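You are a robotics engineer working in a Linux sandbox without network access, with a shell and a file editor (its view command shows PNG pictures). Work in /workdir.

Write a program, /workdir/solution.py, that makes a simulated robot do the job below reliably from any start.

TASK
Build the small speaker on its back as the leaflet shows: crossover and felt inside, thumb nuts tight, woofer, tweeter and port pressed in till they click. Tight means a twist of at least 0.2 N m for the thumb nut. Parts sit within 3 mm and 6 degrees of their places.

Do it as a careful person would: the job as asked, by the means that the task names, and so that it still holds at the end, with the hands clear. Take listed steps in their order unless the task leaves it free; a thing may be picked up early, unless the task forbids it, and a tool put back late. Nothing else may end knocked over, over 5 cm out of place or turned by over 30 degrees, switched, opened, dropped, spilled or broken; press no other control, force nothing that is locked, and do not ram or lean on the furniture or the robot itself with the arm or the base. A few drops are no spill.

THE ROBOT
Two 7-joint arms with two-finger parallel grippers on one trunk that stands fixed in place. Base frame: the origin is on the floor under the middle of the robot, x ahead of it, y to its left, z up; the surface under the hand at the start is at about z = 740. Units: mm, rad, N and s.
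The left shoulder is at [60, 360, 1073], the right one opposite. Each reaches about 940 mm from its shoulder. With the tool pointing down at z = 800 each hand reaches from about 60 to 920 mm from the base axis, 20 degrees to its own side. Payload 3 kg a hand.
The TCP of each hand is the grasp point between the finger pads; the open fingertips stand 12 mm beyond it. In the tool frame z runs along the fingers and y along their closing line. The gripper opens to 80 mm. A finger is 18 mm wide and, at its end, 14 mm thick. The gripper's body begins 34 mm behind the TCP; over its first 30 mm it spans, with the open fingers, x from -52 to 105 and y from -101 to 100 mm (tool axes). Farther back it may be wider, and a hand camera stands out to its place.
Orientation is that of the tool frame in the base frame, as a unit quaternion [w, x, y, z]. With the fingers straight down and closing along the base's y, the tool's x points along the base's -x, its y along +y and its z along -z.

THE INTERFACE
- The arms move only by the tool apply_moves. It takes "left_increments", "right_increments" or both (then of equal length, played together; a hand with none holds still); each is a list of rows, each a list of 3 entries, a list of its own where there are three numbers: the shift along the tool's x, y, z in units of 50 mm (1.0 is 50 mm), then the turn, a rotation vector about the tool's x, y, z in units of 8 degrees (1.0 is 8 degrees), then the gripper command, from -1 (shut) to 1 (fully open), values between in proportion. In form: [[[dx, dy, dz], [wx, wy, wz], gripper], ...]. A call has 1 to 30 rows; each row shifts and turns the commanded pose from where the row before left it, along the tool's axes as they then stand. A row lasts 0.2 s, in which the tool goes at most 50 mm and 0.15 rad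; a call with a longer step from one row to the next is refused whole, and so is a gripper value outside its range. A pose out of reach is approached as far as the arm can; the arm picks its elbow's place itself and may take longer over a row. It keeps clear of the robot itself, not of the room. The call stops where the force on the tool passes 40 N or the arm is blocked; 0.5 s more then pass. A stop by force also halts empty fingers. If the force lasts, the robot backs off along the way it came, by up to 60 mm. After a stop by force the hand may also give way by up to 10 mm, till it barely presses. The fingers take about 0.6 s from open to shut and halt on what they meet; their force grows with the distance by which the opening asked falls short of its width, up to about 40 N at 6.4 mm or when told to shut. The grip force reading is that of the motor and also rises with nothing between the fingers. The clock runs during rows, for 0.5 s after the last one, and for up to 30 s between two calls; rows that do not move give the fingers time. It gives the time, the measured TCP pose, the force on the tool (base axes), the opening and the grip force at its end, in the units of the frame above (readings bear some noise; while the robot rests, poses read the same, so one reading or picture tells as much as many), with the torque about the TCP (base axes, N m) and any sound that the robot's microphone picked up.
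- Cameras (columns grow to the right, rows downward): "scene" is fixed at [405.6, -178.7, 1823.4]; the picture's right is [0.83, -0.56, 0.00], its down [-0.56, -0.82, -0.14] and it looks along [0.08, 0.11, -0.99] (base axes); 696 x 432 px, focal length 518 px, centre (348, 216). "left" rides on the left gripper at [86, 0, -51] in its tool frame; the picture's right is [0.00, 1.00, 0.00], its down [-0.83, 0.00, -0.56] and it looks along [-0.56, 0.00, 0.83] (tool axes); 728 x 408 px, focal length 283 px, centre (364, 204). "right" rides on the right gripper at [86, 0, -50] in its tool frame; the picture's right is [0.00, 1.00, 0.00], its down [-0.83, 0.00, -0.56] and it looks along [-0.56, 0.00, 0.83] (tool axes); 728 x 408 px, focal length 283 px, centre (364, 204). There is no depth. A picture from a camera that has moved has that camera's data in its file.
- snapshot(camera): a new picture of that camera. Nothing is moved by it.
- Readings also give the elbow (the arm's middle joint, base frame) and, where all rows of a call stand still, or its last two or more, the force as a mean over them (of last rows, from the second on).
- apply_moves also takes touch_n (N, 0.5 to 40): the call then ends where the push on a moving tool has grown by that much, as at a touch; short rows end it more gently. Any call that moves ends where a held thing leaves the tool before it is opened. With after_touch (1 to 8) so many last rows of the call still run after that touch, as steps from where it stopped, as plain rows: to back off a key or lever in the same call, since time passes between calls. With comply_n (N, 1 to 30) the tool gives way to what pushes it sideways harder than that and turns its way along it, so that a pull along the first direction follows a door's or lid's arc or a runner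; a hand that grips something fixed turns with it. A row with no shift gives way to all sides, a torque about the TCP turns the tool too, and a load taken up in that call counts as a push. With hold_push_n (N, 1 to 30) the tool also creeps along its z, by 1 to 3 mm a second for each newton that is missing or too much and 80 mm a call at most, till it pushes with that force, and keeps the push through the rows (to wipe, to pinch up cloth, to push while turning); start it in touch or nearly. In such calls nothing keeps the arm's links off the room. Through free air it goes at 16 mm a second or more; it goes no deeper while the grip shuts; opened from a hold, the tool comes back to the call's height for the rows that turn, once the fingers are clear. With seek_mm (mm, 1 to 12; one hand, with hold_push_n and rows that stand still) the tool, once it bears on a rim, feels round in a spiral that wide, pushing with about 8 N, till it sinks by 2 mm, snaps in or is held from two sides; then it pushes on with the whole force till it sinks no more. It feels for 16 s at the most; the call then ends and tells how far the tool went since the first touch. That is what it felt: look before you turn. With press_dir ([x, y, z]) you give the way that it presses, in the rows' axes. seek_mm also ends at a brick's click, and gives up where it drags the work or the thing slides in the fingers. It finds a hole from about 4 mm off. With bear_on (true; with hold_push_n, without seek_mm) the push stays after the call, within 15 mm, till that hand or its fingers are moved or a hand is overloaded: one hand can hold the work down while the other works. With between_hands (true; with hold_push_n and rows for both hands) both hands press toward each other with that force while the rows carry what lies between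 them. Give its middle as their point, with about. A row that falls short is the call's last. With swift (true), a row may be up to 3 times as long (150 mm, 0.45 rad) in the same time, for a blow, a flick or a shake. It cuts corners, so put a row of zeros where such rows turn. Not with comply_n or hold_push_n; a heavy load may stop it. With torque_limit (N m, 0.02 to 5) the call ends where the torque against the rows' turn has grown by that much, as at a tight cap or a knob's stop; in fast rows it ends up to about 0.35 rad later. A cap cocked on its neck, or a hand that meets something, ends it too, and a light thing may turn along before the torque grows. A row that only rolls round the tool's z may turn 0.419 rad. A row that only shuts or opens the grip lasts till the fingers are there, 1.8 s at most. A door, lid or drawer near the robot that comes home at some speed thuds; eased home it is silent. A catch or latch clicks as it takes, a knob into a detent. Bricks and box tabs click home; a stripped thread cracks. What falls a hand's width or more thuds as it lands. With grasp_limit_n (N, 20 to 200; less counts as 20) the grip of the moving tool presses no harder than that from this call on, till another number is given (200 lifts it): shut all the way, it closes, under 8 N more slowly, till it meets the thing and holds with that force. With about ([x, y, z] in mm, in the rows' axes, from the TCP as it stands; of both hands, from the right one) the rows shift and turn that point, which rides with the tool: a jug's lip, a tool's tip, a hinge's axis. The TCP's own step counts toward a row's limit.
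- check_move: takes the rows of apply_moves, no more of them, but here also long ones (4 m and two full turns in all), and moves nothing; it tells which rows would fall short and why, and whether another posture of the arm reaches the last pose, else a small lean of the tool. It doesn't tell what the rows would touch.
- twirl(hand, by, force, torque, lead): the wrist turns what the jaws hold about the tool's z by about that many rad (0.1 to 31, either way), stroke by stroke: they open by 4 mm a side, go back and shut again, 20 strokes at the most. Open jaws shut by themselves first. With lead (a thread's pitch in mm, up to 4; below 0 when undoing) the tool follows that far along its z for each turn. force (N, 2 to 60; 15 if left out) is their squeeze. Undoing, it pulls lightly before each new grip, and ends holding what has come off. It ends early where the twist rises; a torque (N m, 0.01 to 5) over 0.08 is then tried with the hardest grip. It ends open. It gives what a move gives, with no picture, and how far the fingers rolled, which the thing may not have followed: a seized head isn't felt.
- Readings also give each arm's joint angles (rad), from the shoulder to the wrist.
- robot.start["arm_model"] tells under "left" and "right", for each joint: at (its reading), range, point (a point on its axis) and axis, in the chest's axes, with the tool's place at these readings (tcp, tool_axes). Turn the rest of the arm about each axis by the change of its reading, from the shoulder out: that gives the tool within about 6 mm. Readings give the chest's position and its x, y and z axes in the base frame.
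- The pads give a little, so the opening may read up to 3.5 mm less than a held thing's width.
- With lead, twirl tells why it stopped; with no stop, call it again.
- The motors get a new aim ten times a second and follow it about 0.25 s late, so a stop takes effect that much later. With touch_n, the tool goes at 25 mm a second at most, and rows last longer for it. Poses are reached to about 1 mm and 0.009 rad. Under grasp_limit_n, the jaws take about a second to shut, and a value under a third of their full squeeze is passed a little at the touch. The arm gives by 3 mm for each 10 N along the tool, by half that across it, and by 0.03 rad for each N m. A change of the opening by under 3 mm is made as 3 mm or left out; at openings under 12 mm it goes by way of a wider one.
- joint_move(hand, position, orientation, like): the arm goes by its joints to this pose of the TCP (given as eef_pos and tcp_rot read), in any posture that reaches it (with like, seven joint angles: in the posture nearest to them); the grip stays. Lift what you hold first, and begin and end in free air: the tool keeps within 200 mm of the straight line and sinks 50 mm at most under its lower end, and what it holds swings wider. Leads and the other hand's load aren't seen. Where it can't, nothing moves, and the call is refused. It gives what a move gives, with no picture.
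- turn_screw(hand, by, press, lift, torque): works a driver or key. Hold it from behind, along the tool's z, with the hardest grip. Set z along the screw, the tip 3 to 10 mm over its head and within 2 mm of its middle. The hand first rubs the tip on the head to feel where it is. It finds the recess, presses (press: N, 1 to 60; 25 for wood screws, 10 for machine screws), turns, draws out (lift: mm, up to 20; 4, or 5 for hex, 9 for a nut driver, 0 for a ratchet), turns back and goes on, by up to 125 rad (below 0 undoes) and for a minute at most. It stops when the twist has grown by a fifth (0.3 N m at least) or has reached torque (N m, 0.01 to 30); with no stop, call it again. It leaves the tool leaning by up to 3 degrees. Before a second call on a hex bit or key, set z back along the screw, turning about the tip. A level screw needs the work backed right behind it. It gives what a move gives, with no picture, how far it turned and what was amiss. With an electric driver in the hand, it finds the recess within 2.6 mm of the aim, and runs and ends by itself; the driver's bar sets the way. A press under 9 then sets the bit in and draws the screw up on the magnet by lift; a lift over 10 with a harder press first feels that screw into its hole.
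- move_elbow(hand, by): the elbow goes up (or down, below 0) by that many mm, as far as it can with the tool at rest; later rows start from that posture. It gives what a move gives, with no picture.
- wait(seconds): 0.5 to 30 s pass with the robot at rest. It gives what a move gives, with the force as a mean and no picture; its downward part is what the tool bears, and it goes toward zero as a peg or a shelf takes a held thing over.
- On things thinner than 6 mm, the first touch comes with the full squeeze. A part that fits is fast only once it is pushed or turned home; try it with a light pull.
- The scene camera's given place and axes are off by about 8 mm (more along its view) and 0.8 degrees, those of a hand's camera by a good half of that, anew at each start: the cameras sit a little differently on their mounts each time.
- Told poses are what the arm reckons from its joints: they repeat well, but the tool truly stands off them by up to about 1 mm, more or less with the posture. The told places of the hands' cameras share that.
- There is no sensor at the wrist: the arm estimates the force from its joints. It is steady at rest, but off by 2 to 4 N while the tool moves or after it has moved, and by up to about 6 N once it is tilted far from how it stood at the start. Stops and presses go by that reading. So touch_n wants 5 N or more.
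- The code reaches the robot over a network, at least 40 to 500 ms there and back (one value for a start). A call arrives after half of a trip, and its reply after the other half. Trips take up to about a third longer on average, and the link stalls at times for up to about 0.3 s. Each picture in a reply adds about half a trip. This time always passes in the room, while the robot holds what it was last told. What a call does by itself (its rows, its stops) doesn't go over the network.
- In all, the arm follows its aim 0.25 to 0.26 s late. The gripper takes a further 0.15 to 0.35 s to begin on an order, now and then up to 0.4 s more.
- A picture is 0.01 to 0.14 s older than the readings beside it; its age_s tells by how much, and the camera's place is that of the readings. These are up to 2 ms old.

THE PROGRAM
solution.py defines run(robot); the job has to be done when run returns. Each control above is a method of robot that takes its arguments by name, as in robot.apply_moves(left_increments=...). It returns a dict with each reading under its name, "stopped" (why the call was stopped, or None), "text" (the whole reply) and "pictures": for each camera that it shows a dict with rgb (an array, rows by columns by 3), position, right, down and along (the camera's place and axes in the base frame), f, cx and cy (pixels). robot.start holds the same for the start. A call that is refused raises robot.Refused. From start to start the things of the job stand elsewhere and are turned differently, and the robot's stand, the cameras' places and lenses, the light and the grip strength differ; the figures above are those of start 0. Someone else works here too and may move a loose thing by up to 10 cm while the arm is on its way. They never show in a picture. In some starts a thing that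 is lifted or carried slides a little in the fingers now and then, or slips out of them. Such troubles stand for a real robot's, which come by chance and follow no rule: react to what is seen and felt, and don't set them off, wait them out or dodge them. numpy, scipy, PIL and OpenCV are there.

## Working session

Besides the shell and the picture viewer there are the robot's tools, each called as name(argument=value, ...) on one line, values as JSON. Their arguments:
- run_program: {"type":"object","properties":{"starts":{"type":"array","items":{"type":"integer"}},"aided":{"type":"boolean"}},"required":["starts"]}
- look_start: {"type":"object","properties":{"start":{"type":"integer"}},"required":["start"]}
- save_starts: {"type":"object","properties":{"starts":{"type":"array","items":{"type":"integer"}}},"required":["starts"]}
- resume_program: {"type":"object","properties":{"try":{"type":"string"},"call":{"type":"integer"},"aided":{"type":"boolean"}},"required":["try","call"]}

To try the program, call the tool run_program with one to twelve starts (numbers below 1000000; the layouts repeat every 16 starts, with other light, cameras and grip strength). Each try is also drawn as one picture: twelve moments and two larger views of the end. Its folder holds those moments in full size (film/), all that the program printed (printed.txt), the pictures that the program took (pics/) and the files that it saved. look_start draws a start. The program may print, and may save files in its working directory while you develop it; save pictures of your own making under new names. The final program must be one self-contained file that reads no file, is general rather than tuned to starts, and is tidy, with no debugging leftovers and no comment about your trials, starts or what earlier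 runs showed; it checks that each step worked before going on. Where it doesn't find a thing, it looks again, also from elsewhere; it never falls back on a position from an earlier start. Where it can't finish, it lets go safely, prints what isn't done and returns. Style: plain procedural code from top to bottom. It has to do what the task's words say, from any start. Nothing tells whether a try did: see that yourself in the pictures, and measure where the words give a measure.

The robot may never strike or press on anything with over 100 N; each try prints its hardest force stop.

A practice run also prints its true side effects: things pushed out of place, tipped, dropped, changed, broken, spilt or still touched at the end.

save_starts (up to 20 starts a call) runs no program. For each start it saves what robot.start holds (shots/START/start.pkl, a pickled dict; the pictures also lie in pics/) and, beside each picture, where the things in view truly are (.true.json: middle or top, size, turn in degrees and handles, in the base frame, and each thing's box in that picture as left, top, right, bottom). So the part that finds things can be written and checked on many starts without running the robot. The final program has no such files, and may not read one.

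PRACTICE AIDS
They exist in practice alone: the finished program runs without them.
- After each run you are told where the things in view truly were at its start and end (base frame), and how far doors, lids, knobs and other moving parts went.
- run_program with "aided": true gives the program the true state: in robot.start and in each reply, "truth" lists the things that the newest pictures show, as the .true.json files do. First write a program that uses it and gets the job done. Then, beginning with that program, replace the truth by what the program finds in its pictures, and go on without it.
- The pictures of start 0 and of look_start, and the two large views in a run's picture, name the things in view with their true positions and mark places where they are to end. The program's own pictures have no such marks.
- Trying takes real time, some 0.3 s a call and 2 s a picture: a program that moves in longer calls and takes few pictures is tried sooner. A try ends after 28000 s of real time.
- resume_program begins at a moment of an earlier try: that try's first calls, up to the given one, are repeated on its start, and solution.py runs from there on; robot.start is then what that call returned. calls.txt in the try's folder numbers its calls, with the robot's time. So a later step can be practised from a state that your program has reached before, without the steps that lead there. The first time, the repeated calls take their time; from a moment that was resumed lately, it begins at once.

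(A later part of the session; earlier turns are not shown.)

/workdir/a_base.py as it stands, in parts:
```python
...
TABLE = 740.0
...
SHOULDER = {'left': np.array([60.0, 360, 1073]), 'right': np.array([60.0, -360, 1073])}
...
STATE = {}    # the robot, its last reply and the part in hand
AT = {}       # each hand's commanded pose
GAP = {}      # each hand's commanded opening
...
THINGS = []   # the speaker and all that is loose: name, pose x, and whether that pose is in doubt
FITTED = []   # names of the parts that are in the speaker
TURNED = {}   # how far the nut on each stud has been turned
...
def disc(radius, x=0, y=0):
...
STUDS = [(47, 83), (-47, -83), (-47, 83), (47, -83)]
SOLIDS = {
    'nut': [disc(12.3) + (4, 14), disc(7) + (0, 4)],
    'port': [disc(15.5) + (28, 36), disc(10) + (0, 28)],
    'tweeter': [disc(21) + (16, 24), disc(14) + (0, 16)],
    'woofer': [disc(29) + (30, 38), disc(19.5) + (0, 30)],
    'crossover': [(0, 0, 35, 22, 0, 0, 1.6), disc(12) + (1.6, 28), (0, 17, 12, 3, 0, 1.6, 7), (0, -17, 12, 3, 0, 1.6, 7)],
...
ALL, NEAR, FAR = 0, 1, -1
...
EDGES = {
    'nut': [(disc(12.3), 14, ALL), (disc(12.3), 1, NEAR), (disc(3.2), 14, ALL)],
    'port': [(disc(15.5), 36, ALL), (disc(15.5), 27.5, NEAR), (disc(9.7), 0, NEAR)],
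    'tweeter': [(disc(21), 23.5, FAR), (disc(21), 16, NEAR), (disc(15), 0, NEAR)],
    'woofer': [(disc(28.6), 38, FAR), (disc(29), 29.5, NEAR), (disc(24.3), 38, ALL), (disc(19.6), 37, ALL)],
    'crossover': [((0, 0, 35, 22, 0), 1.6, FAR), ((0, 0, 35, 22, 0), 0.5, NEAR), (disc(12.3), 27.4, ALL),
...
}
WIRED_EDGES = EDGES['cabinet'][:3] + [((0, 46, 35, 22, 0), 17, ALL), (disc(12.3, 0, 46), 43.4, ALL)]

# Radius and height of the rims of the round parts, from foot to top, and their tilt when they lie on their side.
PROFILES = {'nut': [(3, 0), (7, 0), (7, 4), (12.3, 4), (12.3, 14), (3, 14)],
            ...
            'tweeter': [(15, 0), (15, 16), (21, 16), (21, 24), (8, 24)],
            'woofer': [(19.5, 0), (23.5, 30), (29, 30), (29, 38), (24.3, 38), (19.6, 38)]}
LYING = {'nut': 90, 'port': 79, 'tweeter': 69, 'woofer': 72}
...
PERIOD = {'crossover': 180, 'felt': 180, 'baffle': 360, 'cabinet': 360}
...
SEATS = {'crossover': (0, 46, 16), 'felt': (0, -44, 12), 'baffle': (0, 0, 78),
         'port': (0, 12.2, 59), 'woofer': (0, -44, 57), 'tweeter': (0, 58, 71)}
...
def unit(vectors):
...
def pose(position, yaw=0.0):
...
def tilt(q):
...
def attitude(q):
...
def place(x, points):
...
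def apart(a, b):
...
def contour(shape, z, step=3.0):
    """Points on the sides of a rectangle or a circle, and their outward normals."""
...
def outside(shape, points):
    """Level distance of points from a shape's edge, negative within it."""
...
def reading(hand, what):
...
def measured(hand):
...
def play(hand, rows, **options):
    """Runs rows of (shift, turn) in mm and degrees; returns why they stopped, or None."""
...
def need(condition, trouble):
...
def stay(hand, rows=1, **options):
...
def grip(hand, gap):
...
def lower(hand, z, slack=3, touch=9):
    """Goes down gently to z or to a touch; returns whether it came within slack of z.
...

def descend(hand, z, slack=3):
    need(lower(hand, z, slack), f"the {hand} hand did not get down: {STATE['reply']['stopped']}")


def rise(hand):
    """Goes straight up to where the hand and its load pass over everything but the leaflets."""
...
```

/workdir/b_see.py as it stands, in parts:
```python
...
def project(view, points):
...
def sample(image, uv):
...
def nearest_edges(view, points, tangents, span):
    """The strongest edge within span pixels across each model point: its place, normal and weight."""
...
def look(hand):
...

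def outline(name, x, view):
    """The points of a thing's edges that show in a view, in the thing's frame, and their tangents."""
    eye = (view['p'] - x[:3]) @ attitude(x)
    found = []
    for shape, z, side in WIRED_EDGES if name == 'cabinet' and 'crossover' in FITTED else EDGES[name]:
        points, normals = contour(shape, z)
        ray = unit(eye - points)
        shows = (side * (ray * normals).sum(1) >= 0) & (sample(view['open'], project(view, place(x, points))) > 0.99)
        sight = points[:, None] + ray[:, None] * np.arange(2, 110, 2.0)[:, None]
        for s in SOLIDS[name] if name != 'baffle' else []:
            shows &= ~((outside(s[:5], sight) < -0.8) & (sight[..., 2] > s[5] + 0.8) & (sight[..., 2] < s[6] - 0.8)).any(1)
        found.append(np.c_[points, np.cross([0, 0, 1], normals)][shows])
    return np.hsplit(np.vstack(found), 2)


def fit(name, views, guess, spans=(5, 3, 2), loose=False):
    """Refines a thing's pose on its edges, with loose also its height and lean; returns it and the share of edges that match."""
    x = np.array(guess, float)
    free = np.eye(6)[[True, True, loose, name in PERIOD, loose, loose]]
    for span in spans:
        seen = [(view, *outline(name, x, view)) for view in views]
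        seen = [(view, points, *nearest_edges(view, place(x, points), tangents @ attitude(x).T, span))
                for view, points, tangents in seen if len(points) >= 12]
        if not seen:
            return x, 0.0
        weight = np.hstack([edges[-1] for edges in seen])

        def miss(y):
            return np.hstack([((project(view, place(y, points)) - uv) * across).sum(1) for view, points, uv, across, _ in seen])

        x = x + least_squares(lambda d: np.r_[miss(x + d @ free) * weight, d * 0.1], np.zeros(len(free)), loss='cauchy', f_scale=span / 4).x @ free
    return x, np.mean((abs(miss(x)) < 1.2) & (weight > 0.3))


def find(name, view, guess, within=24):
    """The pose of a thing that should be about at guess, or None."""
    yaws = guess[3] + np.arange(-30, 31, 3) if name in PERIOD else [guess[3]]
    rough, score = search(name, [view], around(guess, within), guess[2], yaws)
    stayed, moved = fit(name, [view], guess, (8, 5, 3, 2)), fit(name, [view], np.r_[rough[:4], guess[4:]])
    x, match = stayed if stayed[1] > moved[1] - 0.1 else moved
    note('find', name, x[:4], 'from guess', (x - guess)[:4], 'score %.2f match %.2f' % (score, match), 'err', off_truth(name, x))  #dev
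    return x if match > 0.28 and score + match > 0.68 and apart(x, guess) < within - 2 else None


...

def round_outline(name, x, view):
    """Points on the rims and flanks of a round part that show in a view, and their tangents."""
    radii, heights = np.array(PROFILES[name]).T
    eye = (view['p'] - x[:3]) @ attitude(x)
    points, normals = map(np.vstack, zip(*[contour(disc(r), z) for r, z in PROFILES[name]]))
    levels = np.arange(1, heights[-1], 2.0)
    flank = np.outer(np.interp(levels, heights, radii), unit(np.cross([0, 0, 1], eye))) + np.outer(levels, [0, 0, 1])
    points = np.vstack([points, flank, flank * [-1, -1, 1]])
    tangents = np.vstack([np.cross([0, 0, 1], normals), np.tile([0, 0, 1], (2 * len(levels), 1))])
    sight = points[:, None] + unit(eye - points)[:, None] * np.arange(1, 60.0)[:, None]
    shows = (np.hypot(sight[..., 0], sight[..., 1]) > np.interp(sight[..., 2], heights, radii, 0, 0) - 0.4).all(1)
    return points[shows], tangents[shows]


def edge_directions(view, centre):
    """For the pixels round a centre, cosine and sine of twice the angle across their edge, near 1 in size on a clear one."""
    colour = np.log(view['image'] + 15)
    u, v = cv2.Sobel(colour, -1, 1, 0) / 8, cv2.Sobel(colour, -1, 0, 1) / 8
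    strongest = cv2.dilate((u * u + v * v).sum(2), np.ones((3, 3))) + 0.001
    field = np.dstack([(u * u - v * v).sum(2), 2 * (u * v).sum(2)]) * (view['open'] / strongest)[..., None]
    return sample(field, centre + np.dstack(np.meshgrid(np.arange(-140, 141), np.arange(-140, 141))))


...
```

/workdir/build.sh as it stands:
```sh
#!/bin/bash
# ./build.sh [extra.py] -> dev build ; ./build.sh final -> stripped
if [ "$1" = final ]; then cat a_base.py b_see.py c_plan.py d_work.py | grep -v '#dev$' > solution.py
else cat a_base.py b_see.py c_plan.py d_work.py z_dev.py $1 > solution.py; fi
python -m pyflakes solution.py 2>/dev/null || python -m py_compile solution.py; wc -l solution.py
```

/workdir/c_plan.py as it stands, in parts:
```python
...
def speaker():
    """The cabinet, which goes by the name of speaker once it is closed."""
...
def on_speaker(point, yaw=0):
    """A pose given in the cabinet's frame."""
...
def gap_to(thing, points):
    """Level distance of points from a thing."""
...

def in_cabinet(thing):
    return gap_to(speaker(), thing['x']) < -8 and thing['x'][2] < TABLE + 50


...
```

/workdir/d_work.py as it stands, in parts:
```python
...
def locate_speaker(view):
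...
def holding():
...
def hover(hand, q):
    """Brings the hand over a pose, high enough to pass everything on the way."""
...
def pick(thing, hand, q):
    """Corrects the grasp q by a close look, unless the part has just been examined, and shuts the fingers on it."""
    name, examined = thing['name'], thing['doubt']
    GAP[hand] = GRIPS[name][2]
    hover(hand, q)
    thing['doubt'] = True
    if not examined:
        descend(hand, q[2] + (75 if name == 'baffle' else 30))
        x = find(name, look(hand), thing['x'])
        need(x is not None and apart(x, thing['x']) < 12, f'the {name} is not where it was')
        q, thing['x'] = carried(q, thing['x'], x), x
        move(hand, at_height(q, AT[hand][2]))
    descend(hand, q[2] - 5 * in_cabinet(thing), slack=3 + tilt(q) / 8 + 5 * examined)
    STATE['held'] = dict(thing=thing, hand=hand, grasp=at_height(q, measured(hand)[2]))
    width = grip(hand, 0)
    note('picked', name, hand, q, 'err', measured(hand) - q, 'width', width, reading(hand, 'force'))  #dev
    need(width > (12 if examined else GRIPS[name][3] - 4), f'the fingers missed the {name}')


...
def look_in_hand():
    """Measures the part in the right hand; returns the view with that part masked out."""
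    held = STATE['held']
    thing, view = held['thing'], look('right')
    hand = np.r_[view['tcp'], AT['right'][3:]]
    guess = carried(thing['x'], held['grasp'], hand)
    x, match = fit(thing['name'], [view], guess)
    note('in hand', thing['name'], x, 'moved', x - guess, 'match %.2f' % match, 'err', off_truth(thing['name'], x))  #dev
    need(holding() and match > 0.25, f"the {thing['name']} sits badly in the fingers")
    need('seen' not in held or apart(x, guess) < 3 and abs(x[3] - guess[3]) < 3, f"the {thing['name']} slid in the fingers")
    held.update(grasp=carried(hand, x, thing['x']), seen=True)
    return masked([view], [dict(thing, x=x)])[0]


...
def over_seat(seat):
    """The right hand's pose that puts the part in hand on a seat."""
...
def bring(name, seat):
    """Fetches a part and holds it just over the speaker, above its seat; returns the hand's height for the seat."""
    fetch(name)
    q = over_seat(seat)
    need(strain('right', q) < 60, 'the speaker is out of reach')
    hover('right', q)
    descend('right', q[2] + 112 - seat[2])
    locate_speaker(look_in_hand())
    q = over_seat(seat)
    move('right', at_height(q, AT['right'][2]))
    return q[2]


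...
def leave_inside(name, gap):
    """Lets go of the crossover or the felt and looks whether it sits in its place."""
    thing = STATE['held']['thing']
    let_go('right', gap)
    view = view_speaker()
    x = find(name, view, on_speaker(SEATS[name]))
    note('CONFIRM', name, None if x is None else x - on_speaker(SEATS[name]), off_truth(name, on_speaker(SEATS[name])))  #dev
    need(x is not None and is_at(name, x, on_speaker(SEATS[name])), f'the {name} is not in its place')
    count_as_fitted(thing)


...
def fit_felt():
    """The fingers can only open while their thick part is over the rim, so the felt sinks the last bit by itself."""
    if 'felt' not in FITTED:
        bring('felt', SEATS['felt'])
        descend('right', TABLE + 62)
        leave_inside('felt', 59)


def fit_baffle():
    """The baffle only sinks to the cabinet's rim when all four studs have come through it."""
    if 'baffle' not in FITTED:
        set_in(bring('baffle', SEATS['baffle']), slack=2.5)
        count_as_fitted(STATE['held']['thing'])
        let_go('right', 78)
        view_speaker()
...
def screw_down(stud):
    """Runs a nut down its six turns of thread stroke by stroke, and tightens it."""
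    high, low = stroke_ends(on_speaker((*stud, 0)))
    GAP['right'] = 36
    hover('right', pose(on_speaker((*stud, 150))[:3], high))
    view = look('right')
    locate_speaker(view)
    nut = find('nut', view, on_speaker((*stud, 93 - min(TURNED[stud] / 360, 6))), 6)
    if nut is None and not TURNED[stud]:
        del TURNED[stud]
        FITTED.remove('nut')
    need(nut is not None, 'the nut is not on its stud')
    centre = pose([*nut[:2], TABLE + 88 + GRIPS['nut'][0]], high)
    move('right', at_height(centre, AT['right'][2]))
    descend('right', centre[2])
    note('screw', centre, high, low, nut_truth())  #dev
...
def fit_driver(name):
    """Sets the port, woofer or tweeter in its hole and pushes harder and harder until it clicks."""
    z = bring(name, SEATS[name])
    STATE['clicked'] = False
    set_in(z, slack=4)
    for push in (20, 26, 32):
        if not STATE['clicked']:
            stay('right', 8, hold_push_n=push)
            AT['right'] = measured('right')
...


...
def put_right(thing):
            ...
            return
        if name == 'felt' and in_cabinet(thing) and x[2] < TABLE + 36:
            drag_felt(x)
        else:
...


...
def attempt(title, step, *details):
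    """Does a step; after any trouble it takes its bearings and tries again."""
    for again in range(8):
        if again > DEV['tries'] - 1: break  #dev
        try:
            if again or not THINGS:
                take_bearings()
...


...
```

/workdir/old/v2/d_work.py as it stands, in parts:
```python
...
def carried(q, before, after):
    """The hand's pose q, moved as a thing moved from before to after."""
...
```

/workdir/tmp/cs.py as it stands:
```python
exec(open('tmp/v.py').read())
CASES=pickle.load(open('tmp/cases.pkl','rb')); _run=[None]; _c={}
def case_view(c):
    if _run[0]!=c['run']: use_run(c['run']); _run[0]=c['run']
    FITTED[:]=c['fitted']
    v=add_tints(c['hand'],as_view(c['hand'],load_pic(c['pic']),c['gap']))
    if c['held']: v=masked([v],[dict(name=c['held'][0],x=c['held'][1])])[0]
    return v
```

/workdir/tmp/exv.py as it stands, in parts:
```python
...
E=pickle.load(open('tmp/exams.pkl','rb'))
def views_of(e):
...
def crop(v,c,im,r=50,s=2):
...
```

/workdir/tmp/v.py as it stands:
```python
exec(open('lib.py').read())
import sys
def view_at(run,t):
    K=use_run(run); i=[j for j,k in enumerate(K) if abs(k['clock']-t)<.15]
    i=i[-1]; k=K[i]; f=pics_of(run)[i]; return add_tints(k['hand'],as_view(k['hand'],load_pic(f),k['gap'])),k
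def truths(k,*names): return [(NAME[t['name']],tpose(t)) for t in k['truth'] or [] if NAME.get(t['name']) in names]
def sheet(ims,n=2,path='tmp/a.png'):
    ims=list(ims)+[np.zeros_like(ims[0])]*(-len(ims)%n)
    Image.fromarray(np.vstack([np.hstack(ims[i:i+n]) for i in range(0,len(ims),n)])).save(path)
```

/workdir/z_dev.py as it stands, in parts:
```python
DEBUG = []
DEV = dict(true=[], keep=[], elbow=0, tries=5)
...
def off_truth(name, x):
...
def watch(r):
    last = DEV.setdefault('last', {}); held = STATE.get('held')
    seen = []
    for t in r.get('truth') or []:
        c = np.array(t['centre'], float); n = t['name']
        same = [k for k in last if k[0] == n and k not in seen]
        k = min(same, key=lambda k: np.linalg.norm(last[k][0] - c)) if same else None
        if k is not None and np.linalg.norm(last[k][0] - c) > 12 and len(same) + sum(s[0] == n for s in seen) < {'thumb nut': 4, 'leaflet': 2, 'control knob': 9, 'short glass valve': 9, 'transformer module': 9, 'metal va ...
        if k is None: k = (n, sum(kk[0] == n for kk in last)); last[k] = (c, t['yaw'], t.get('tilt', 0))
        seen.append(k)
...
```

View /workdir/tmp/a.png

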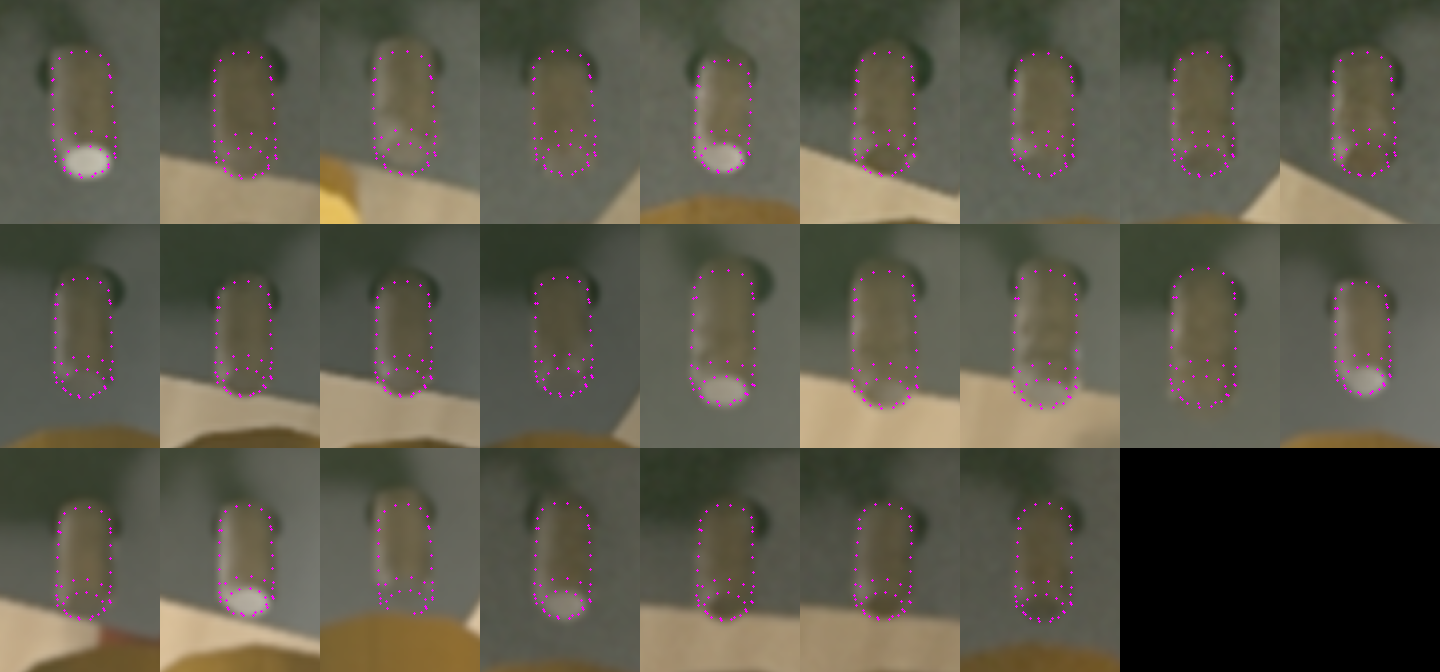

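```bash
cd /workdir && python - <<'E'
s=open('a_base.py').read()
s=s.replace("    'nut': [(disc(12.3), 14, ALL), (disc(12.3), 1, NEAR), (disc(3.2), 14, ALL)],\n","")
s=s.replace("""WIRED_EDGES = EDGES['cabinet'][:3] + [((0, 46, 35, 22, 0), 17, ALL), (disc(12.3, 0, 46), 43.4, ALL)]
""","""WIRED_EDGES = EDGES['cabinet'][:3] + [((0, 46, 35, 22, 0), 17, ALL), (disc(12.3, 0, 46), 43.4, ALL)]
SUNK_FELT_EDGES = [((0, 0, 27.2, 32.2, 0), 25, ALL)]
""")
s=s.replace("""(24.3, 38), (19.6, 38)]}""","""(24.3, 38), (19.6, 38)],
            'stud': [(2.9, 0), (2.9, 10.8), (2.1, 11.8)]}""")
open('a_base.py','w').write(s)

s=open('b_see.py').read()
a=s.index("def outline("); b=s.index("def fit(")
c=s.index("def round_outline("); d=s.index("def edge_directions(")
ro=s[c:d]
s=s[:a]+ro+'''def outline(name, x, view):
    """Points on a thing's edges that face a view, in the thing's frame, and their tangents."""
    if name not in EDGES:
        return round_outline(name, x, view)
    edges = EDGES[name]
    if name == 'cabinet' and 'crossover' in FITTED:
        edges = WIRED_EDGES
    elif name == 'felt' and in_cabinet(x):
        edges = SUNK_FELT_EDGES
    eye = (view['p'] - x[:3]) @ attitude(x)
    found = []
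    for shape, z, side in edges:
        points, normals = contour(shape, z)
        ray = unit(eye - points)
        shows = side * (ray * normals).sum(1) >= 0
        sight = points[:, None] + ray[:, None] * np.arange(2, 110, 2.0)[:, None]
        for s in SOLIDS[name] if name != 'baffle' else []:
            shows &= ~((outside(s[:5], sight) < -0.8) & (sight[..., 2] > s[5] + 0.8) & (sight[..., 2] < s[6] - 0.8)).any(1)
        found.append(np.c_[points, np.cross([0, 0, 1], normals)][shows])
    return np.hsplit(np.vstack(found), 2)


'''+s[b:c]+s[d:]
s=s.replace('''        seen = [(view, *outline(name, x, view)) for view in views]
        seen = [(view, points, *nearest_edges(view, place(x, points), tangents @ attitude(x).T, span))
                for view, points, tangents in seen if len(points) >= 12]
''','''        seen = []
        for view in views:
            points, tangents = outline(name, x, view)
            shows = sample(view['open'], project(view, place(x, points))) > 0.99
            if shows.sum() >= 12:
                seen.append((view, points[shows], *nearest_edges(view, place(x, points[shows]), tangents[shows] @ attitude(x).T, span)))
''')
s=s.replace('''def find(name, view, guess, within=24):
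    """The pose of a thing that should be about at guess, or None."""''','''def find(name, view, guess, within=24, least=0.5):
    """The pose of a thing that should be about at guess, or None if its edges and colours score under least."""''')
s=s.replace("if match > 0.28 and score + match > 0.68 and","if match > 0.33 and match + score / 2 > least and")
s=s.replace('"""Points on the rims and flanks of a round part that show in a view, and their tangents."""','"""Points on the rims and flanks of a round part that face a view, in the part\'s frame, and their tangents."""')
open('b_see.py','w').write(s)

s=open('c_plan.py').read()
s=s.replace('''def in_cabinet(thing):
    return gap_to(speaker(), thing['x']) < -8 and thing['x'][2] < TABLE + 50''','''def in_cabinet(x):
    return gap_to(speaker(), x) < -8 and x[2] < TABLE + 50''')
s=s.replace("in_cabinet(thing)","in_cabinet(x)")
open('c_plan.py','w').write(s)

s=open('d_work.py').read()
s=s.replace("5 * in_cabinet(thing)","5 * in_cabinet(thing['x'])").replace("in_cabinet(thing) and","in_cabinet(x) and")
s=s.replace("for push in (20, 26, 32):","for push in (22, 30, 30):")
open('d_work.py','w').write(s)
E
grep -n "in_cabinet" *.py | grep -v "^solution\|^e[0-9]"; grep -n "felt\|apply\|snap" runs/028_start48/calls.txt | head -5; sed -n 95,125p runs/028_start48/calls.txt | cut -c1-150
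```

```text
b_see.py:194:    elif name == 'felt' and in_cabinet(x):
c_plan.py:35:def in_cabinet(x):
c_plan.py:144:    poses[:, 2] = np.maximum(poses[:, 2] + lift, (TABLE + 49) * in_cabinet(x))
d_work.py:168:    descend(hand, q[2] - 5 * in_cabinet(thing['x']), slack=3 + tilt(q) / 8 + 5 * examined)
d_work.py:489:        if name == 'felt' and in_cabinet(x) and x[2] < TABLE + 36:
1:1 1.0 s apply_moves
2:2 1.8 s apply_moves
3:3 2.8 s apply_moves
4:4 2.9 s snapshot
5:5 5.2 s apply_moves
95 202.2 s apply_moves
96 202.3 s snapshot
97 205.3 s apply_moves
98 207.4 s joint_move
99 207.4 s snapshot
100 209.5 s apply_moves
101 209.6 s snapshot
102 211.7 s apply_moves
103 211.8 s snapshot
104 222.0 s apply_moves
105 222.8 s apply_moves
106 224.8 s apply_moves
107 226.0 s joint_move
108 226.1 s snapshot
109 229.2 s apply_moves
110 229.3 s snapshot
111 232.6 s apply_moves
112 233.7 s joint_move
113 234.5 s apply_moves
114 236.3 s apply_moves
115 237.5 s joint_move
116 237.6 s snapshot
117 241.2 s apply_moves
118 241.3 s snapshot
119 243.4 s apply_moves
120 243.4 s snapshot
121 248.5 s apply_moves
122 250.1 s joint_move
123 250.2 s snapshot
124 267.8 s apply_moves
125 267.9 s snapshot
```

```bash
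cd /workdir && python - <<'E'
s=open('a_base.py').read()
s=s.replace('''def descend(hand, z, slack=3):
    need(lower(hand, z, slack), f"the {hand} hand did not get down: {STATE['reply']['stopped']}")
''','''def descend(hand, z, slack=3):
    """A gentle way down that has to get through. Later moves count from where the hand has truly settled."""
    need(lower(hand, z, slack), f"the {hand} hand did not get down: {STATE['reply']['stopped']}")
    AT[hand][:3] = measured(hand)[:3]
''')
open('a_base.py','w').write(s)
E
awk '$2>172 && $2<190' runs/028_start48/calls.txt
cat > e6.py <<'E'


def run(robot):
    STATE.update(robot=robot, reply=robot.start, held=None, clicked=False)
    for hand in SHOULDER:
        AT[hand], GAP[hand] = measured(hand), 80
    def felt(msg):
        r = robot.snapshot(camera='right')
        print(msg, r['clock'], [(t['centre'], t['tilt']) for t in r['truth'] if t['name'] == 'felt block'], reading('right', 'grip_width'), reading('right', 'finger_force'))
    GAP['right'] = 0
    felt('start')
    grip('right', 59); felt('opened')
    for i in range(4):
        stay('right', 5); felt('waited')
    play('right', [((0, 0, -4), (0, 0, 0)), ((0, 0, 4), (0, 0, 0))] * 2); felt('jiggled')
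    grip('right', 0); felt('shut')
    grip('right', 59); felt('opened')
E
./build.sh e6.py
```

```text
76 173.1 s apply_moves
77 173.2 s snapshot
78 174.8 s apply_moves
79 178.6 s apply_moves
80 180.0 s apply_moves
81 181.6 s apply_moves
82 184.4 s apply_moves
83 184.5 s snapshot
84 187.9 s apply_moves
85 189.2 s joint_move
1523 solution.py
```

resume_program(try="028_start48", call=79, aided=true)

```text
start 48: the program crashed; ended at 179 s after 1 calls; force stops 0; side effects: spk damper is still touched; picture: runs/029_start48/film.png
truly, at the start (base frame, mm): speaker cabinet middle [621.0, -91.0, 789.0], turned -89.0 degrees; crossover board middle [608.0, 63.0, 754.0], turned 95.0 degrees; felt block middle [777.0, 34.0, 753.0], turned -25.0 degrees; baffle board middle [713.0, -259.0, 766.0], turned -102.0 degrees; woofer middle [779.0, -108.0, 759.0], turned -8.0 degrees; tweeter middle [688.0, 144.0, 752.0], turned -95.0 degrees; port tube middle [375.0, 70.0, 758.0], turned 104.0 degrees; thumb nut middle [699.0, 58.0, 747.0], turned 177.0 degrees; thumb nut middle [491.0, -257.0, 747.0], turned -178.0 degrees; thumb nut middle [478.0, -179.0, 747.0], turned -108.0 degrees; thumb nut middle [566.0, -258.0, 747.0], turned 108.0 degrees; baffle rest middle [692.0, -255.0, 751.0], turned -102.0 degrees; lamp lens middle [572.0, 234.0, 754.0], turned -90.0 degrees; control knob middle [572.0, 281.0, 754.0], turned -90.0 degrees; short glass valve middle [641.0, 305.0, 788.0], turned -90.0 degrees; control knob middle [572.0, 328.0, 754.0], turned -90.0 degrees
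truly, at the end (base frame, mm): speaker cabinet middle [621.0, -91.0, 789.0], turned -89.0 degrees; crossover board middle [661.0, -90.0, 770.0], turned 91.0 degrees; felt block middle [570.0, -91.0, 788.0], turned -89.0 degrees; baffle board middle [713.0, -259.0, 766.0], turned -102.0 degrees; woofer middle [779.0, -108.0, 759.0], turned -8.0 degrees; tweeter middle [688.0, 144.0, 752.0], turned -95.0 degrees; port tube middle [375.0, 70.0, 758.0], turned 104.0 degrees; thumb nut middle [699.0, 58.0, 747.0], turned 177.0 degrees; thumb nut middle [491.0, -257.0, 747.0], turned -178.0 degrees; thumb nut middle [478.0, -179.0, 747.0], turned -108.0 degrees; thumb nut middle [566.0, -258.0, 747.0], turned 108.0 degrees; baffle rest middle [692.0, -255.0, 751.0], turned -102.0 degrees; control knob middle [572.0, 375.0, 754.0], turned -90.0 degrees; lamp lens middle [572.0, 234.0, 754.0], turned -90.0 degrees; control knob middle [572.0, 328.0, 754.0], turned -90.0 degrees; short glass valve middle [641.0, 305.0, 788.0], turned -90.0 degrees
Traceback (most recent call last):
  File "solution.py", line 1517, in run
    felt('start')
    ~~~~^^^^^^^^^
  File "solution.py", line 1515, in felt
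    print(msg, r['clock'], [(t['centre'], t['tilt']) for t in r['truth'] if t['name'] == 'felt block'], reading('right', 'grip_width'), reading('right', 'finger_force'))
               ~^^^^^^^^^
KeyError: 'clock'
```

```bash
cd /workdir && sed -i "s/r\['clock'\], \[/STATE['reply']['clock'], [/" e6.py && ./build.sh e6.py
```

```text
1523 solution.py
```

resume_program(try="028_start48", call=79, aided=true)

```text
start 48: the program ran to its end; ended at 192 s after 17 calls; force stops 0; side effects: spk damper is still touched; picture: runs/030_start48/film.png
truly, at the start (base frame, mm): speaker cabinet middle [621.0, -91.0, 789.0], turned -89.0 degrees; crossover board middle [608.0, 63.0, 754.0], turned 95.0 degrees; felt block middle [777.0, 34.0, 753.0], turned -25.0 degrees; baffle board middle [713.0, -259.0, 766.0], turned -102.0 degrees; woofer middle [779.0, -108.0, 759.0], turned -8.0 degrees; tweeter middle [688.0, 144.0, 752.0], turned -95.0 degrees; port tube middle [375.0, 70.0, 758.0], turned 104.0 degrees; thumb nut middle [699.0, 58.0, 747.0], turned 177.0 degrees; thumb nut middle [491.0, -257.0, 747.0], turned -178.0 degrees; thumb nut middle [478.0, -179.0, 747.0], turned -108.0 degrees; thumb nut middle [566.0, -258.0, 747.0], turned 108.0 degrees; baffle rest middle [692.0, -255.0, 751.0], turned -102.0 degrees; lamp lens middle [572.0, 234.0, 754.0], turned -90.0 degrees; control knob middle [572.0, 281.0, 754.0], turned -90.0 degrees; short glass valve middle [641.0, 305.0, 788.0], turned -90.0 degrees; control knob middle [572.0, 328.0, 754.0], turned -90.0 degrees
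truly, at the end (base frame, mm): speaker cabinet middle [621.0, -91.0, 789.0], turned -89.0 degrees; crossover board middle [661.0, -91.0, 770.0], turned 91.0 degrees; felt block middle [571.0, -93.0, 789.0], turned -90.0 degrees; baffle board middle [713.0, -259.0, 766.0], turned -102.0 degrees; woofer middle [779.0, -108.0, 759.0], turned -8.0 degrees; tweeter middle [688.0, 144.0, 752.0], turned -95.0 degrees; port tube middle [375.0, 70.0, 758.0], turned 104.0 degrees; thumb nut middle [699.0, 58.0, 747.0], turned 177.0 degrees; thumb nut middle [491.0, -257.0, 747.0], turned -178.0 degrees; thumb nut middle [478.0, -179.0, 747.0], turned -108.0 degrees; thumb nut middle [566.0, -258.0, 747.0], turned 108.0 degrees; control knob middle [572.0, 375.0, 754.0], turned -90.0 degrees; lamp lens middle [572.0, 234.0, 754.0], turned -90.0 degrees; control knob middle [572.0, 328.0, 754.0], turned -90.0 degrees; short glass valve middle [641.0, 305.0, 788.0], turned -90.0 degrees; control knob middle [572.0, 281.0, 754.0], turned -90.0 degrees
start 178.6 [([571.0, -91.0, 788.0], 0)] 55.0 43.3
opened 180.1 [([570.0, -92.0, 789.0], 3)] 57.3 0.2
waited 181.9 [([571.0, -92.0, 789.0], 3)] 57.3 0.0
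waited 183.6 [([571.0, -92.0, 789.0], 3)] 57.3 0.1
waited 185.4 [([571.0, -92.0, 789.0], 3)] 57.3 0.0
waited 187.1 [([571.0, -92.0, 789.0], 3)] 57.3 0.1
jiggled 188.7 [([571.0, -92.0, 789.0], 3)] 57.3 0.1
shut 190.6 [([571.0, -91.0, 789.0], 3)] 55.2 42.1
opened 192.0 [([571.0, -93.0, 789.0], 3)] 59.2 0.1
```

```bash
cd /workdir && python - <<'E'
s=open('e6.py').read()
s=s[:s.index("    for i in range(4):")]+'''    play('right', [((0, 0, -15), (0, 0, 0)), ((0, 0, 0), (0, 0, 0))]); felt('up 15')
    play('right', [((0, 0, 15), (0, 0, 0)), ((0, 0, -15), (0, 0, 0)), ((0, 0, 0), (0, 0, 0))]); felt('down up 15')
    play('right', [((0, 0, -49), (0, 0, 0)), ((0, 0, 0), (0, 0, 0))]); felt('up 49')
    play('right', [((0, 0, 49), (0, 0, 0)), ((0, 0, -49), (0, 0, 0))]); felt('down up 49')
    grip('right', 80); felt('wide')
'''
open('e6.py','w').write(s)
E
./build.sh e6.py
```

```text
1523 solution.py
```

resume_program(try="028_start48", call=79, aided=true)

```text
start 48: the program ran to its end; ended at 187 s after 13 calls; force stops 0; side effects: none; picture: runs/031_start48/film.png
truly, at the start (base frame, mm): speaker cabinet middle [621.0, -91.0, 789.0], turned -89.0 degrees; crossover board middle [608.0, 63.0, 754.0], turned 95.0 degrees; felt block middle [777.0, 34.0, 753.0], turned -25.0 degrees; baffle board middle [713.0, -259.0, 766.0], turned -102.0 degrees; woofer middle [779.0, -108.0, 759.0], turned -8.0 degrees; tweeter middle [688.0, 144.0, 752.0], turned -95.0 degrees; port tube middle [375.0, 70.0, 758.0], turned 104.0 degrees; thumb nut middle [699.0, 58.0, 747.0], turned 177.0 degrees; thumb nut middle [491.0, -257.0, 747.0], turned -178.0 degrees; thumb nut middle [478.0, -179.0, 747.0], turned -108.0 degrees; thumb nut middle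 [566.0, -258.0, 747.0], turned 108.0 degrees; baffle rest middle [692.0, -255.0, 751.0], turned -102.0 degrees; lamp lens middle [572.0, 234.0, 754.0], turned -90.0 degrees; control knob middle [572.0, 281.0, 754.0], turned -90.0 degrees; short glass valve middle [641.0, 305.0, 788.0], turned -90.0 degrees; control knob middle [572.0, 328.0, 754.0], turned -90.0 degrees
truly, at the end (base frame, mm): speaker cabinet middle [621.0, -91.0, 789.0], turned -89.0 degrees; crossover board middle [661.0, -91.0, 770.0], turned 91.0 degrees; felt block middle [569.0, -106.0, 771.0], turned -102.0 degrees; baffle board middle [713.0, -259.0, 766.0], turned -102.0 degrees; woofer middle [779.0, -108.0, 759.0], turned -8.0 degrees; tweeter middle [688.0, 144.0, 752.0], turned -95.0 degrees; port tube middle [375.0, 70.0, 758.0], turned 104.0 degrees; thumb nut middle [699.0, 58.0, 747.0], turned 177.0 degrees; thumb nut middle [491.0, -257.0, 747.0], turned -178.0 degrees; thumb nut middle [478.0, -179.0, 747.0], turned -108.0 degrees; thumb nut middle [566.0, -258.0, 747.0], turned 108.0 degrees; baffle rest middle [692.0, -255.0, 751.0], turned -102.0 degrees; control knob middle [572.0, 375.0, 754.0], turned -90.0 degrees; control knob middle [572.0, 328.0, 754.0], turned -90.0 degrees; short glass valve middle [641.0, 305.0, 788.0], turned -90.0 degrees; control knob middle [572.0, 281.0, 754.0], turned -90.0 degrees
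start 178.6 [([571.0, -91.0, 788.0], 0)] 55.0 43.3
opened 180.1 [([570.0, -92.0, 789.0], 3)] 57.3 0.2
up 15 181.3 [([570.0, -92.0, 804.0], 3)] 57.3 0.0
down up 15 182.6 [([570.0, -92.0, 804.0], 3)] 57.3 0.0
up 49 183.8 [([571.0, -92.0, 853.0], 3)] 57.3 0.0
down up 49 185.1 [([571.0, -92.0, 853.0], 3)] 57.3 0.1
wide 186.5 [([569.0, -106.0, 771.0], 13)] 80.0 0.0
```

```bash
cd /workdir && python - <<'E'
s=open('d_work.py').read()
s=s.replace('''    x, match = fit(thing['name'], [view], guess)
    note('in hand', thing['name'], x, 'moved', x - guess, 'match %.2f' % match, 'err', off_truth(thing['name'], x))  #dev
    need(holding() and match > 0.25, f"the {thing['name']} sits badly in the fingers")
''','''    x, match = fit(thing['name'], [view], guess)
    sunk = max(fit(thing['name'], [view], guess - pose([0, 0, depth]))[1] for depth in (5, 10))
    note('in hand', thing['name'], x, 'moved', x - guess, 'match %.2f sunk %.2f' % (match, sunk), 'err', off_truth(thing['name'], x))  #dev
    need(holding() and match > max(0.2, sunk - 0.12), f"the {thing['name']} sits badly in the fingers")
''')
s=s.replace('''        x = find(name, look(hand), thing['x'])
        need(x is not None and apart(x, thing['x']) < 12, f'the {name} is not where it was')
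''','''        x = find(name, look(hand), thing['x'])
        x = thing['x'] if x is None and STATE['try'] > 2 else x
        need(x is not None and apart(x, thing['x']) < 12, f'the {name} is not where it was')
''')
s=s.replace('''    locate_speaker(look_in_hand())
    q = over_seat(seat)
''','''    view = look_in_hand()
    locate_speaker(view)
    if name == 'nut':
        expected = on_speaker((*seat[:2], 87))
        stud, match = fit('stud', [view], expected)
        note('stud', stud - expected, '%.2f' % match)  #dev
        if match > 0.35:
            speaker()['x'] = carried(speaker()['x'], expected, stud)
    q = over_seat(seat)
''')
s=s.replace("x = find(name, view, on_speaker(SEATS[name]))","x = find(name, view, on_speaker(SEATS[name]), least=0.8)")
s=s.replace('''        descend('right', TABLE + 62)
        leave_inside('felt', 59)
''','''        descend('right', TABLE + 62)
        grip('right', 59)
        view, held = look('right'), STATE['held']
        up, down = (fit('felt', [view], x)[1] for x in (carried(held['thing']['x'], held['grasp'], AT['right']), on_speaker(SEATS['felt'])))
        note('felt up %.2f down %.2f' % (up, down))  #dev
        if up > max(down, 0.4):
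            grip('right', 0)
            raise RuntimeError('the felt clings to the fingers')
        leave_inside('felt', 59)
''')
s=s.replace('''    hover('right', pose(on_speaker((*stud, 150))[:3], high))
    view = look('right')
''','''    hover('right', pose(on_speaker((*stud, 150))[:3], high))
    descend('right', TABLE + 145)
    view = look('right')
''')
s=s.replace("93 - min(TURNED[stud] / 360, 6))), 6)","93 - min(TURNED[stud] / 360, 6))), within=6, least=0.7)")
s=s.replace('''    for again in range(8):
        if again > DEV['tries'] - 1: break  #dev
        try:
            if again or not THINGS:''','''    for STATE['try'] in range(1, 9):
        if STATE['try'] > DEV['tries']: break  #dev
        try:
            if STATE['try'] > 1 or not THINGS:''')
open('d_work.py','w').write(s)
E
cat > tmp/a5.py <<'E'
exec(open('tmp/cs.py').read())
import collections
R=collections.defaultdict(list)
THINGS[:]=[dict(name='cabinet',x=pose([0,0,0]))]
for c in CASES:
    name=c['name']
    if c['cab']: THINGS[0]['x']=c['cab'][0]
    if c['kind']=='hand' and sys.argv[1]=='h':
        v=case_view(c); g=c['guess']; r=[]
        for up in (0,4,7,12):
            x,m=fit(name,[v],g+pose([0,0,up])); sunk=max(fit(name,[v],g+pose([0,0,up-d]))[1] for d in (5,10)); r+=[m-max(.2,sunk-.12),apart(x,g)]
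        R[name,g[2]>800].append(r)
        if r[0]<.1: print(c['run'][-2:],c['clock'],name,np.array(r),(g-c['true'])[:3])
    if sys.argv[1]=='f' and c['kind']=='find':
        if name=='felt' and c['guess'][2]>745:
            v=case_view(c); x=find(name,v,c['guess'],least=.8); print(c['run'][-2:],c['clock'],None if x is None else ((x-c['true'])[:3],(x-c['guess'])[:4]))
        if name=='nut' and c['guess'][2]>800 and c['cab']:
            v=case_view(c)
            def note(*a): print('    ',a[5],end='')
            for s in STUDS:
                g=pose(place(c['cab'][0],(*s,93)))
                if sample(v['open'],project(v,g[None,:3]))[0]>.9:
                    there=any(n=='nut' and apart(x,g)<5 for n,x in c['others']+[('nut',c['true'])])
                    if not there: print(' bare',find('nut',v,g,6,.7) is not None)
            def note(*a): pass
for k in sorted(R):
    a=np.array(R[k]); print(k,len(a),'margin min %.2f'%a[:,0].min(),'flagged',[np.mean((a[:,i]<0)|(a[:,i+1]>3)).round(2) for i in (0,2,4,6)])
E
python tmp/a5.py h > tmp/o1.txt & python tmp/a5.py f > tmp/o2.txt; wait; cat tmp/o1.txt tmp/o2.txt
```

```text
55 299.0 felt [-0.25  0.58 -0.1   2.33 -0.46  0.62  0.32  1.  ] [ 0.3 -0.2  6.8]
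57 512.0 baffle [ 0.1   0.3  -0.38  0.56  0.    1.29 -0.11  1.67] [-0.3 -0.3  0.3]
('baffle', np.False_) 14 margin min 0.10 flagged [np.float64(0.0), np.float64(1.0), np.float64(0.5), np.float64(0.86)]
('baffle', np.True_) 10 margin min 0.18 flagged [np.float64(0.0), np.float64(1.0), np.float64(0.1), np.float64(0.7)]
('crossover', np.False_) 9 margin min 0.37 flagged [np.float64(0.0), np.float64(1.0), np.float64(1.0), np.float64(1.0)]
('crossover', np.True_) 9 margin min 0.32 flagged [np.float64(0.0), np.float64(1.0), np.float64(1.0), np.float64(0.89)]
('felt', np.False_) 9 margin min 0.40 flagged [np.float64(0.0), np.float64(0.78), np.float64(1.0), np.float64(1.0)]
('felt', np.True_) 9 margin min -0.25 flagged [np.float64(0.11), np.float64(1.0), np.float64(1.0), np.float64(0.67)]
('nut', np.False_) 28 margin min 0.52 flagged [np.float64(0.0), np.float64(1.0), np.float64(0.93), np.float64(0.86)]
('nut', np.True_) 25 margin min 0.64 flagged [np.float64(0.0), np.float64(1.0), np.float64(0.96), np.float64(0.76)]
('port', np.False_) 7 margin min 0.28 flagged [np.float64(0.0), np.float64(1.0), np.float64(1.0), np.float64(0.86)]
('port', np.True_) 6 margin min 0.57 flagged [np.float64(0.0), np.float64(1.0), np.float64(1.0), np.float64(1.0)]
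('tweeter', np.False_) 8 margin min 0.18 flagged [np.float64(0.0), np.float64(0.88), np.float64(0.5), np.float64(0.88)]
('tweeter', np.True_) 6 margin min 0.11 flagged [np.float64(0.0), np.float64(1.0), np.float64(0.5), np.float64(0.83)]
('woofer', np.False_) 8 margin min 0.31 flagged [np.float64(0.0), np.float64(1.0), np.float64(0.62), np.float64(0.62)]
('woofer', np.True_) 8 margin min 0.30 flagged [np.float64(0.0), np.float64(1.0), np.float64(0.38), np.float64(0.88)]
48 184.4 None
     score 0.00 match 0.30 bare False
     score 0.00 match 0.41 bare False
     score 0.00 match 0.28 bare False
49 140.9 (array([-1.13, -0.16,  0.  ]), array([-1.33, -0.46,  0.  ,  0.1 ]))
     score 0.00 match 0.20 bare False
     score -0.01 match 0.26 bare False
     score 0.00 match 0.13 bare False
51 258.8 (array([-1.55,  1.09,  0.  ]), array([-2.05,  1.19,  0.  ,  0.29]))
     score 0.00 match 0.22 bare False
55 416.8 (array([-1.55, -0.4 ,  0.  ]), array([-0.65, -0.3 ,  0.  , -0.19]))
57 304.2 (array([-0.75,  0.01,  0.  ]), array([-0.45, -0.09,  0.  , -0.42]))
     score 0.00 match 0.33 bare False
     score 0.00 match 0.35 bare False
     score 0.00 match 0.27 bare False
     score 0.06 match 0.42 bare False
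60 167.3 (array([1.13, 0.26, 0.  ]), array([-0.37, -0.34,  0.  , -0.89]))
     score 0.00 match 0.31 bare False
     score -0.00 match 0.31 bare False
     score 0.00 match 0.23 bare False
61 238.6 (array([1.04, 0.59, 0.  ]), array([0.14, 0.09, 0.  , 0.12]))
     score 0.37 match 0.41 bare False
     score 0.00 match 0.28 bare False
     score 0.01 match 0.32 bare False
     score 0.00 match 0.12 bare False
62 277.4 (array([-0.67, -0.15,  0.  ]), array([-0.17,  0.35,  0.  ,  1.01]))
     score 0.00 match 0.34 bare False
     score 0.00 match 0.34 bare False
     score 0.12 match 0.16 bare False
     score 0.00 match 0.31 bare False
     score 0.00 match 0.31 bare False
     score 0.16 match 0.14 bare False
     score 0.00 match 0.32 bare False
```

```bash
cd /workdir && sed -i 's/for depth in (5, 10))/for depth in (4, 7, 11))/' d_work.py && cat tmp/ex.py tmp/t5.py
```

```text
# gathers the examine views of runs into tmp/exams.pkl
exec(open('tmp/v.py').read())
import re
out=[]
for run in sorted(sum((glob.glob('runs/'+p) for p in sys.argv[1:]),[])):
    K=use_run(run); P=pics_of(run); last=[]
    for line in open(run+'/log.txt'):
        w=line.split()
        if w[1]=='pic': last.append(int(w[2]))
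        if w[1]=='EXAMINE':
            name=w[2]; ks=[K[i] for i in last[-3:]]
            pics=[load_pic(P[i]) for i in last[-3:]]
            mid=np.mean([k['at'][:3]+turn([0,0,k['at'][3]])@[40,0,0] for k in ks],0)
            thing=min([t for t in ks[0]['things'] if t['name']==name],key=lambda t:apart(t['x'],mid))
            T=[t for k in ks for t in k['truth'] if NAME.get(t['name'])==name]
            if not T: continue
            t=min(T,key=lambda t:apart(np.array(t['centre']),thing['x']))
            out.append(dict(run=run,clock=w[0],name=name,hand=ks[0]['hand'],pics=pics,gap=ks[0]['gap'],mount=dict(MOUNT),tone=dict(TONE),things=ks[0]['things'],guess=thing['x'],true=t))
pickle.dump(out,open('tmp/exams.pkl','wb')); print(len(out))
import collections; print(collections.Counter((e['name'],e['true']['tilt']) for e in out))
exec(open('tmp/exv.py').read())
import time
part=int(sys.argv[1]); ims=[]
for i,e in enumerate(E):
    if i%2!=part: continue
    V=views_of(e); t0=time.time(); DEBUG.clear()
    x=round_pose(e['name'],V,pose([*e['guess'][:2],TABLE])); h=PROFILES[e['name']][-1][1]/2
    by={}
    for s,t in DEBUG: by[t]=max(by.get(t,-9),s)
    ok=abs(tilt(x)-e['true']['tilt'])<15
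    print(i,'  ' if ok else 'XX',e['name'],e['true']['tilt'],'got',round(tilt(x)),place(x,(0,0,h))-e['true']['centre'],' '.join('%d:%.2f'%k for k in sorted(by.items())),'%.0fs'%(time.time()-t0),flush=True)
```

```bash
cd /workdir && cat tmp/exv.py; cp tmp/exams.pkl tmp/exams_027.pkl; python tmp/ex.py '028_start*' && cat > tmp/t6.py <<'E'
exec(open('tmp/exv.py').read())
import time
part=int(sys.argv[1])
for i,e in enumerate(E):
    if i%2!=part: continue
    V=views_of(e); t0=time.time(); DEBUG.clear(); n=e['name']
    x=(flat_pose if n in PERIOD else round_pose)(n,V,e['guess']); h=max(s[6] for s in SOLIDS[n])/2
    by={}
    for s,t in DEBUG: by[t]=max(by.get(t,-9),s)
    print(i,e['run'][-2:],e['clock'],n,e['true']['tilt'],'got',round(tilt(x)),place(x,(0,0,h))-e['true']['centre'],' '.join('%d:%.2f'%k for k in sorted(by.items())),'%.0fs'%(time.time()-t0),flush=True)
E
python tmp/t6.py 0 > tmp/o1.txt & python tmp/t6.py 1 > tmp/o2.txt; wait; sort -n tmp/o1.txt tmp/o2.txt
```

```text
exec(open('tmp/v.py').read())
E=pickle.load(open('tmp/exams.pkl','rb'))
def views_of(e):
    MOUNT.update(e['mount']); TONE.update(e['tone'])
    THINGS[:]=e['things']; thing=[t for t in THINGS if t['x'] is e['guess']][0]
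    views=[add_tints(e['hand'],as_view(e['hand'],p,e['gap'])) for p in e['pics']]
    beside = [t for t in named('cabinet', 'speaker', 'baffle') if gap_to(t, e['guess']) > 0]
    return masked(views, without(thing, lookalikes() + beside))
def crop(v,c,im,r=50,s=2):
    u=project(v,np.array(c,float)); M=np.array([[s,0,(r-u[0])*s],[0,s,(r-u[1])*s]])
    return cv2.warpAffine(np.clip(im,0,255).astype(np.uint8),M,(2*r*s,2*r*s),flags=cv2.INTER_CUBIC)
34
Counter({('felt', 0): 8, ('nut', 0): 7, ('baffle', 0): 6, ('felt', 180): 2, ('tweeter', 0): 2, ('crossover', 0): 2, ('tweeter', 68): 2, ('woofer', 0): 2, ('felt', 170): 1, ('port', 0): 1, ('nut', 90): 1})
0 48 277.8 felt 180 got 1 [ 0.26  0.21 -0.11]  7s
1 48 308.8 felt 170 got 10 [ 0.36  0.82 -0.81]  7s
2 48 341.7 felt 180 got 1 [0.49 0.63 0.11]  7s
3 48 596.5 nut 0 got 0 [1.5 0.5 0. ] 0:0.51 35:0.20 90:-0.04 135:0.09 180:0.21 13s
4 48 1187.2 port 0 got 0 [ 1.5 -0.5  0. ] 0:0.27 35:0.03 79:-0.07 135:-0.08 180:0.03 13s
5 48 1405.2 tweeter 0 got 0 [ 0.5  0.5 -3. ] 0:0.25 35:0.06 69:-0.01 135:0.07 180:0.09 13s
6 49 387.4 nut 0 got 0 [-0.5  0.  -3. ] 0:0.49 35:0.17 90:-0.07 135:0.06 180:0.14 12s
7 49 452.9 nut 0 got 0 [ 1.  -1.5 -3. ] 0:0.53 35:0.18 90:-0.08 135:0.06 180:0.16 13s
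8 49 519.7 nut 0 got 0 [ 1.   1.5 -3. ] 0:0.47 35:0.17 90:-0.08 135:0.05 180:0.12 12s
9 49 585.8 nut 0 got 0 [-2.  0.  0.] 0:0.49 35:0.16 90:-0.09 135:0.06 180:0.15 13s
10 55 156.9 crossover 0 got 0 [-0.8   0.11 -0.86]  5s
11 55 374.0 felt 0 got 1 [-0.65 -0.31 -0.73]  7s
12 55 487.2 baffle 0 got 0 [-0.46  0.43 -0.27]  15s
13 55 580.8 baffle 0 got 0 [-0.42  0.34 -0.44]  14s
14 55 673.4 baffle 0 got 0 [-0.54 -0.45 -0.33]  14s
15 55 776.6 baffle 0 got 0 [-0.72 -0.11 -0.29]  15s
16 57 219.5 felt 0 got 1 [ 0.78  0.27 -1.46]  6s
17 57 395.2 baffle 0 got 0 [ 0.54 -0.57 -0.97]  14s
18 57 486.5 baffle 0 got 0 [-0.09 -0.35 -1.06]  13s
19 57 1051.0 nut 0 got 0 [ 2.5 -1.  -3. ] 0:0.53 35:0.21 90:-0.06 135:0.09 180:0.17 12s
20 57 1129.7 nut 90 got 90 [ 1.    0.   -2.74] 0:0.01 35:0.02 90:0.30 135:-0.16 180:-0.15 11s
21 57 1207.4 nut 0 got 0 [-0.  -1.5 -3. ] 0:0.56 35:0.20 90:-0.06 135:0.10 180:0.23 12s
22 57 1854.4 tweeter 68 got 180 [ 0.  -2.5 -6. ] 0:-0.02 35:-0.07 69:-0.01 135:-0.12 180:0.05 13s
23 57 1929.9 tweeter 68 got 69 [ 1. -2.  0.] 0:-0.02 35:-0.08 69:0.10 135:-0.15 180:0.06 12s
24 57 2006.6 tweeter 0 got 0 [-1.  -0.5 -3. ] 0:0.28 35:0.05 69:0.00 135:0.07 180:0.13 12s
25 60 266.1 felt 0 got 1 [1.17 0.04 0.94]  6s
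26 60 1178.9 woofer 0 got 0 [ 0.5 -1.5  3. ] 0:0.36 35:0.02 72:-0.05 135:0.01 180:0.08 12s
27 60 1283.1 woofer 0 got 0 [1. 1. 0.] 0:0.34 35:0.02 72:-0.06 135:0.00 180:0.08 11s
28 61 343.3 felt 0 got 1 [0.26 0.78 1.19]  6s
29 62 108.7 crossover 0 got 1 [ 0.32 -0.6   0.02]  4s
30 62 384.1 felt 0 got 1 [-0.66 -0.12 -0.12]  6s
31 62 416.4 felt 0 got 1 [-0.19 -0.02 -0.26]  4s
32 62 449.4 felt 0 got 1 [-0.51  0.6   0.01]  5s
33 62 481.7 felt 0 got 1 [-0.35 -0.22  0.03]  5s
```

```bash
cd /workdir && cat > tmp/a1.py <<'E'
exec(open('tmp/exv.py').read())
ims=[]
for i in (22,23):
    e=E[i]; V=views_of(e); print(e['guess'],e['true'])
    for v in V:
        im=255*(np.clip(v['image'],0,255)/255.)**.7*(.5+.5*v['open'][...,None])
        ims.append(crop(v,e['true']['centre'],im,70,3))
sheet(ims,3)
E
python tmp/a1.py
```

```text
[662.  94. 740.   0.   0.   0.] {'name': 'tweeter', 'centre': [664.0, 91.0, 758.0], 'size': [42.0, 42.0, 24.0], 'yaw': -167.0, 'tilt': 68, 'foot_top_z': [726.0, 790.0]}
[655.    80.   740.    30.13   0.     0.  ] {'name': 'tweeter', 'centre': [653.0, 69.0, 758.0], 'size': [42.0, 42.0, 24.0], 'yaw': -24.0, 'tilt': 68, 'foot_top_z': [729.0, 786.0]}
```

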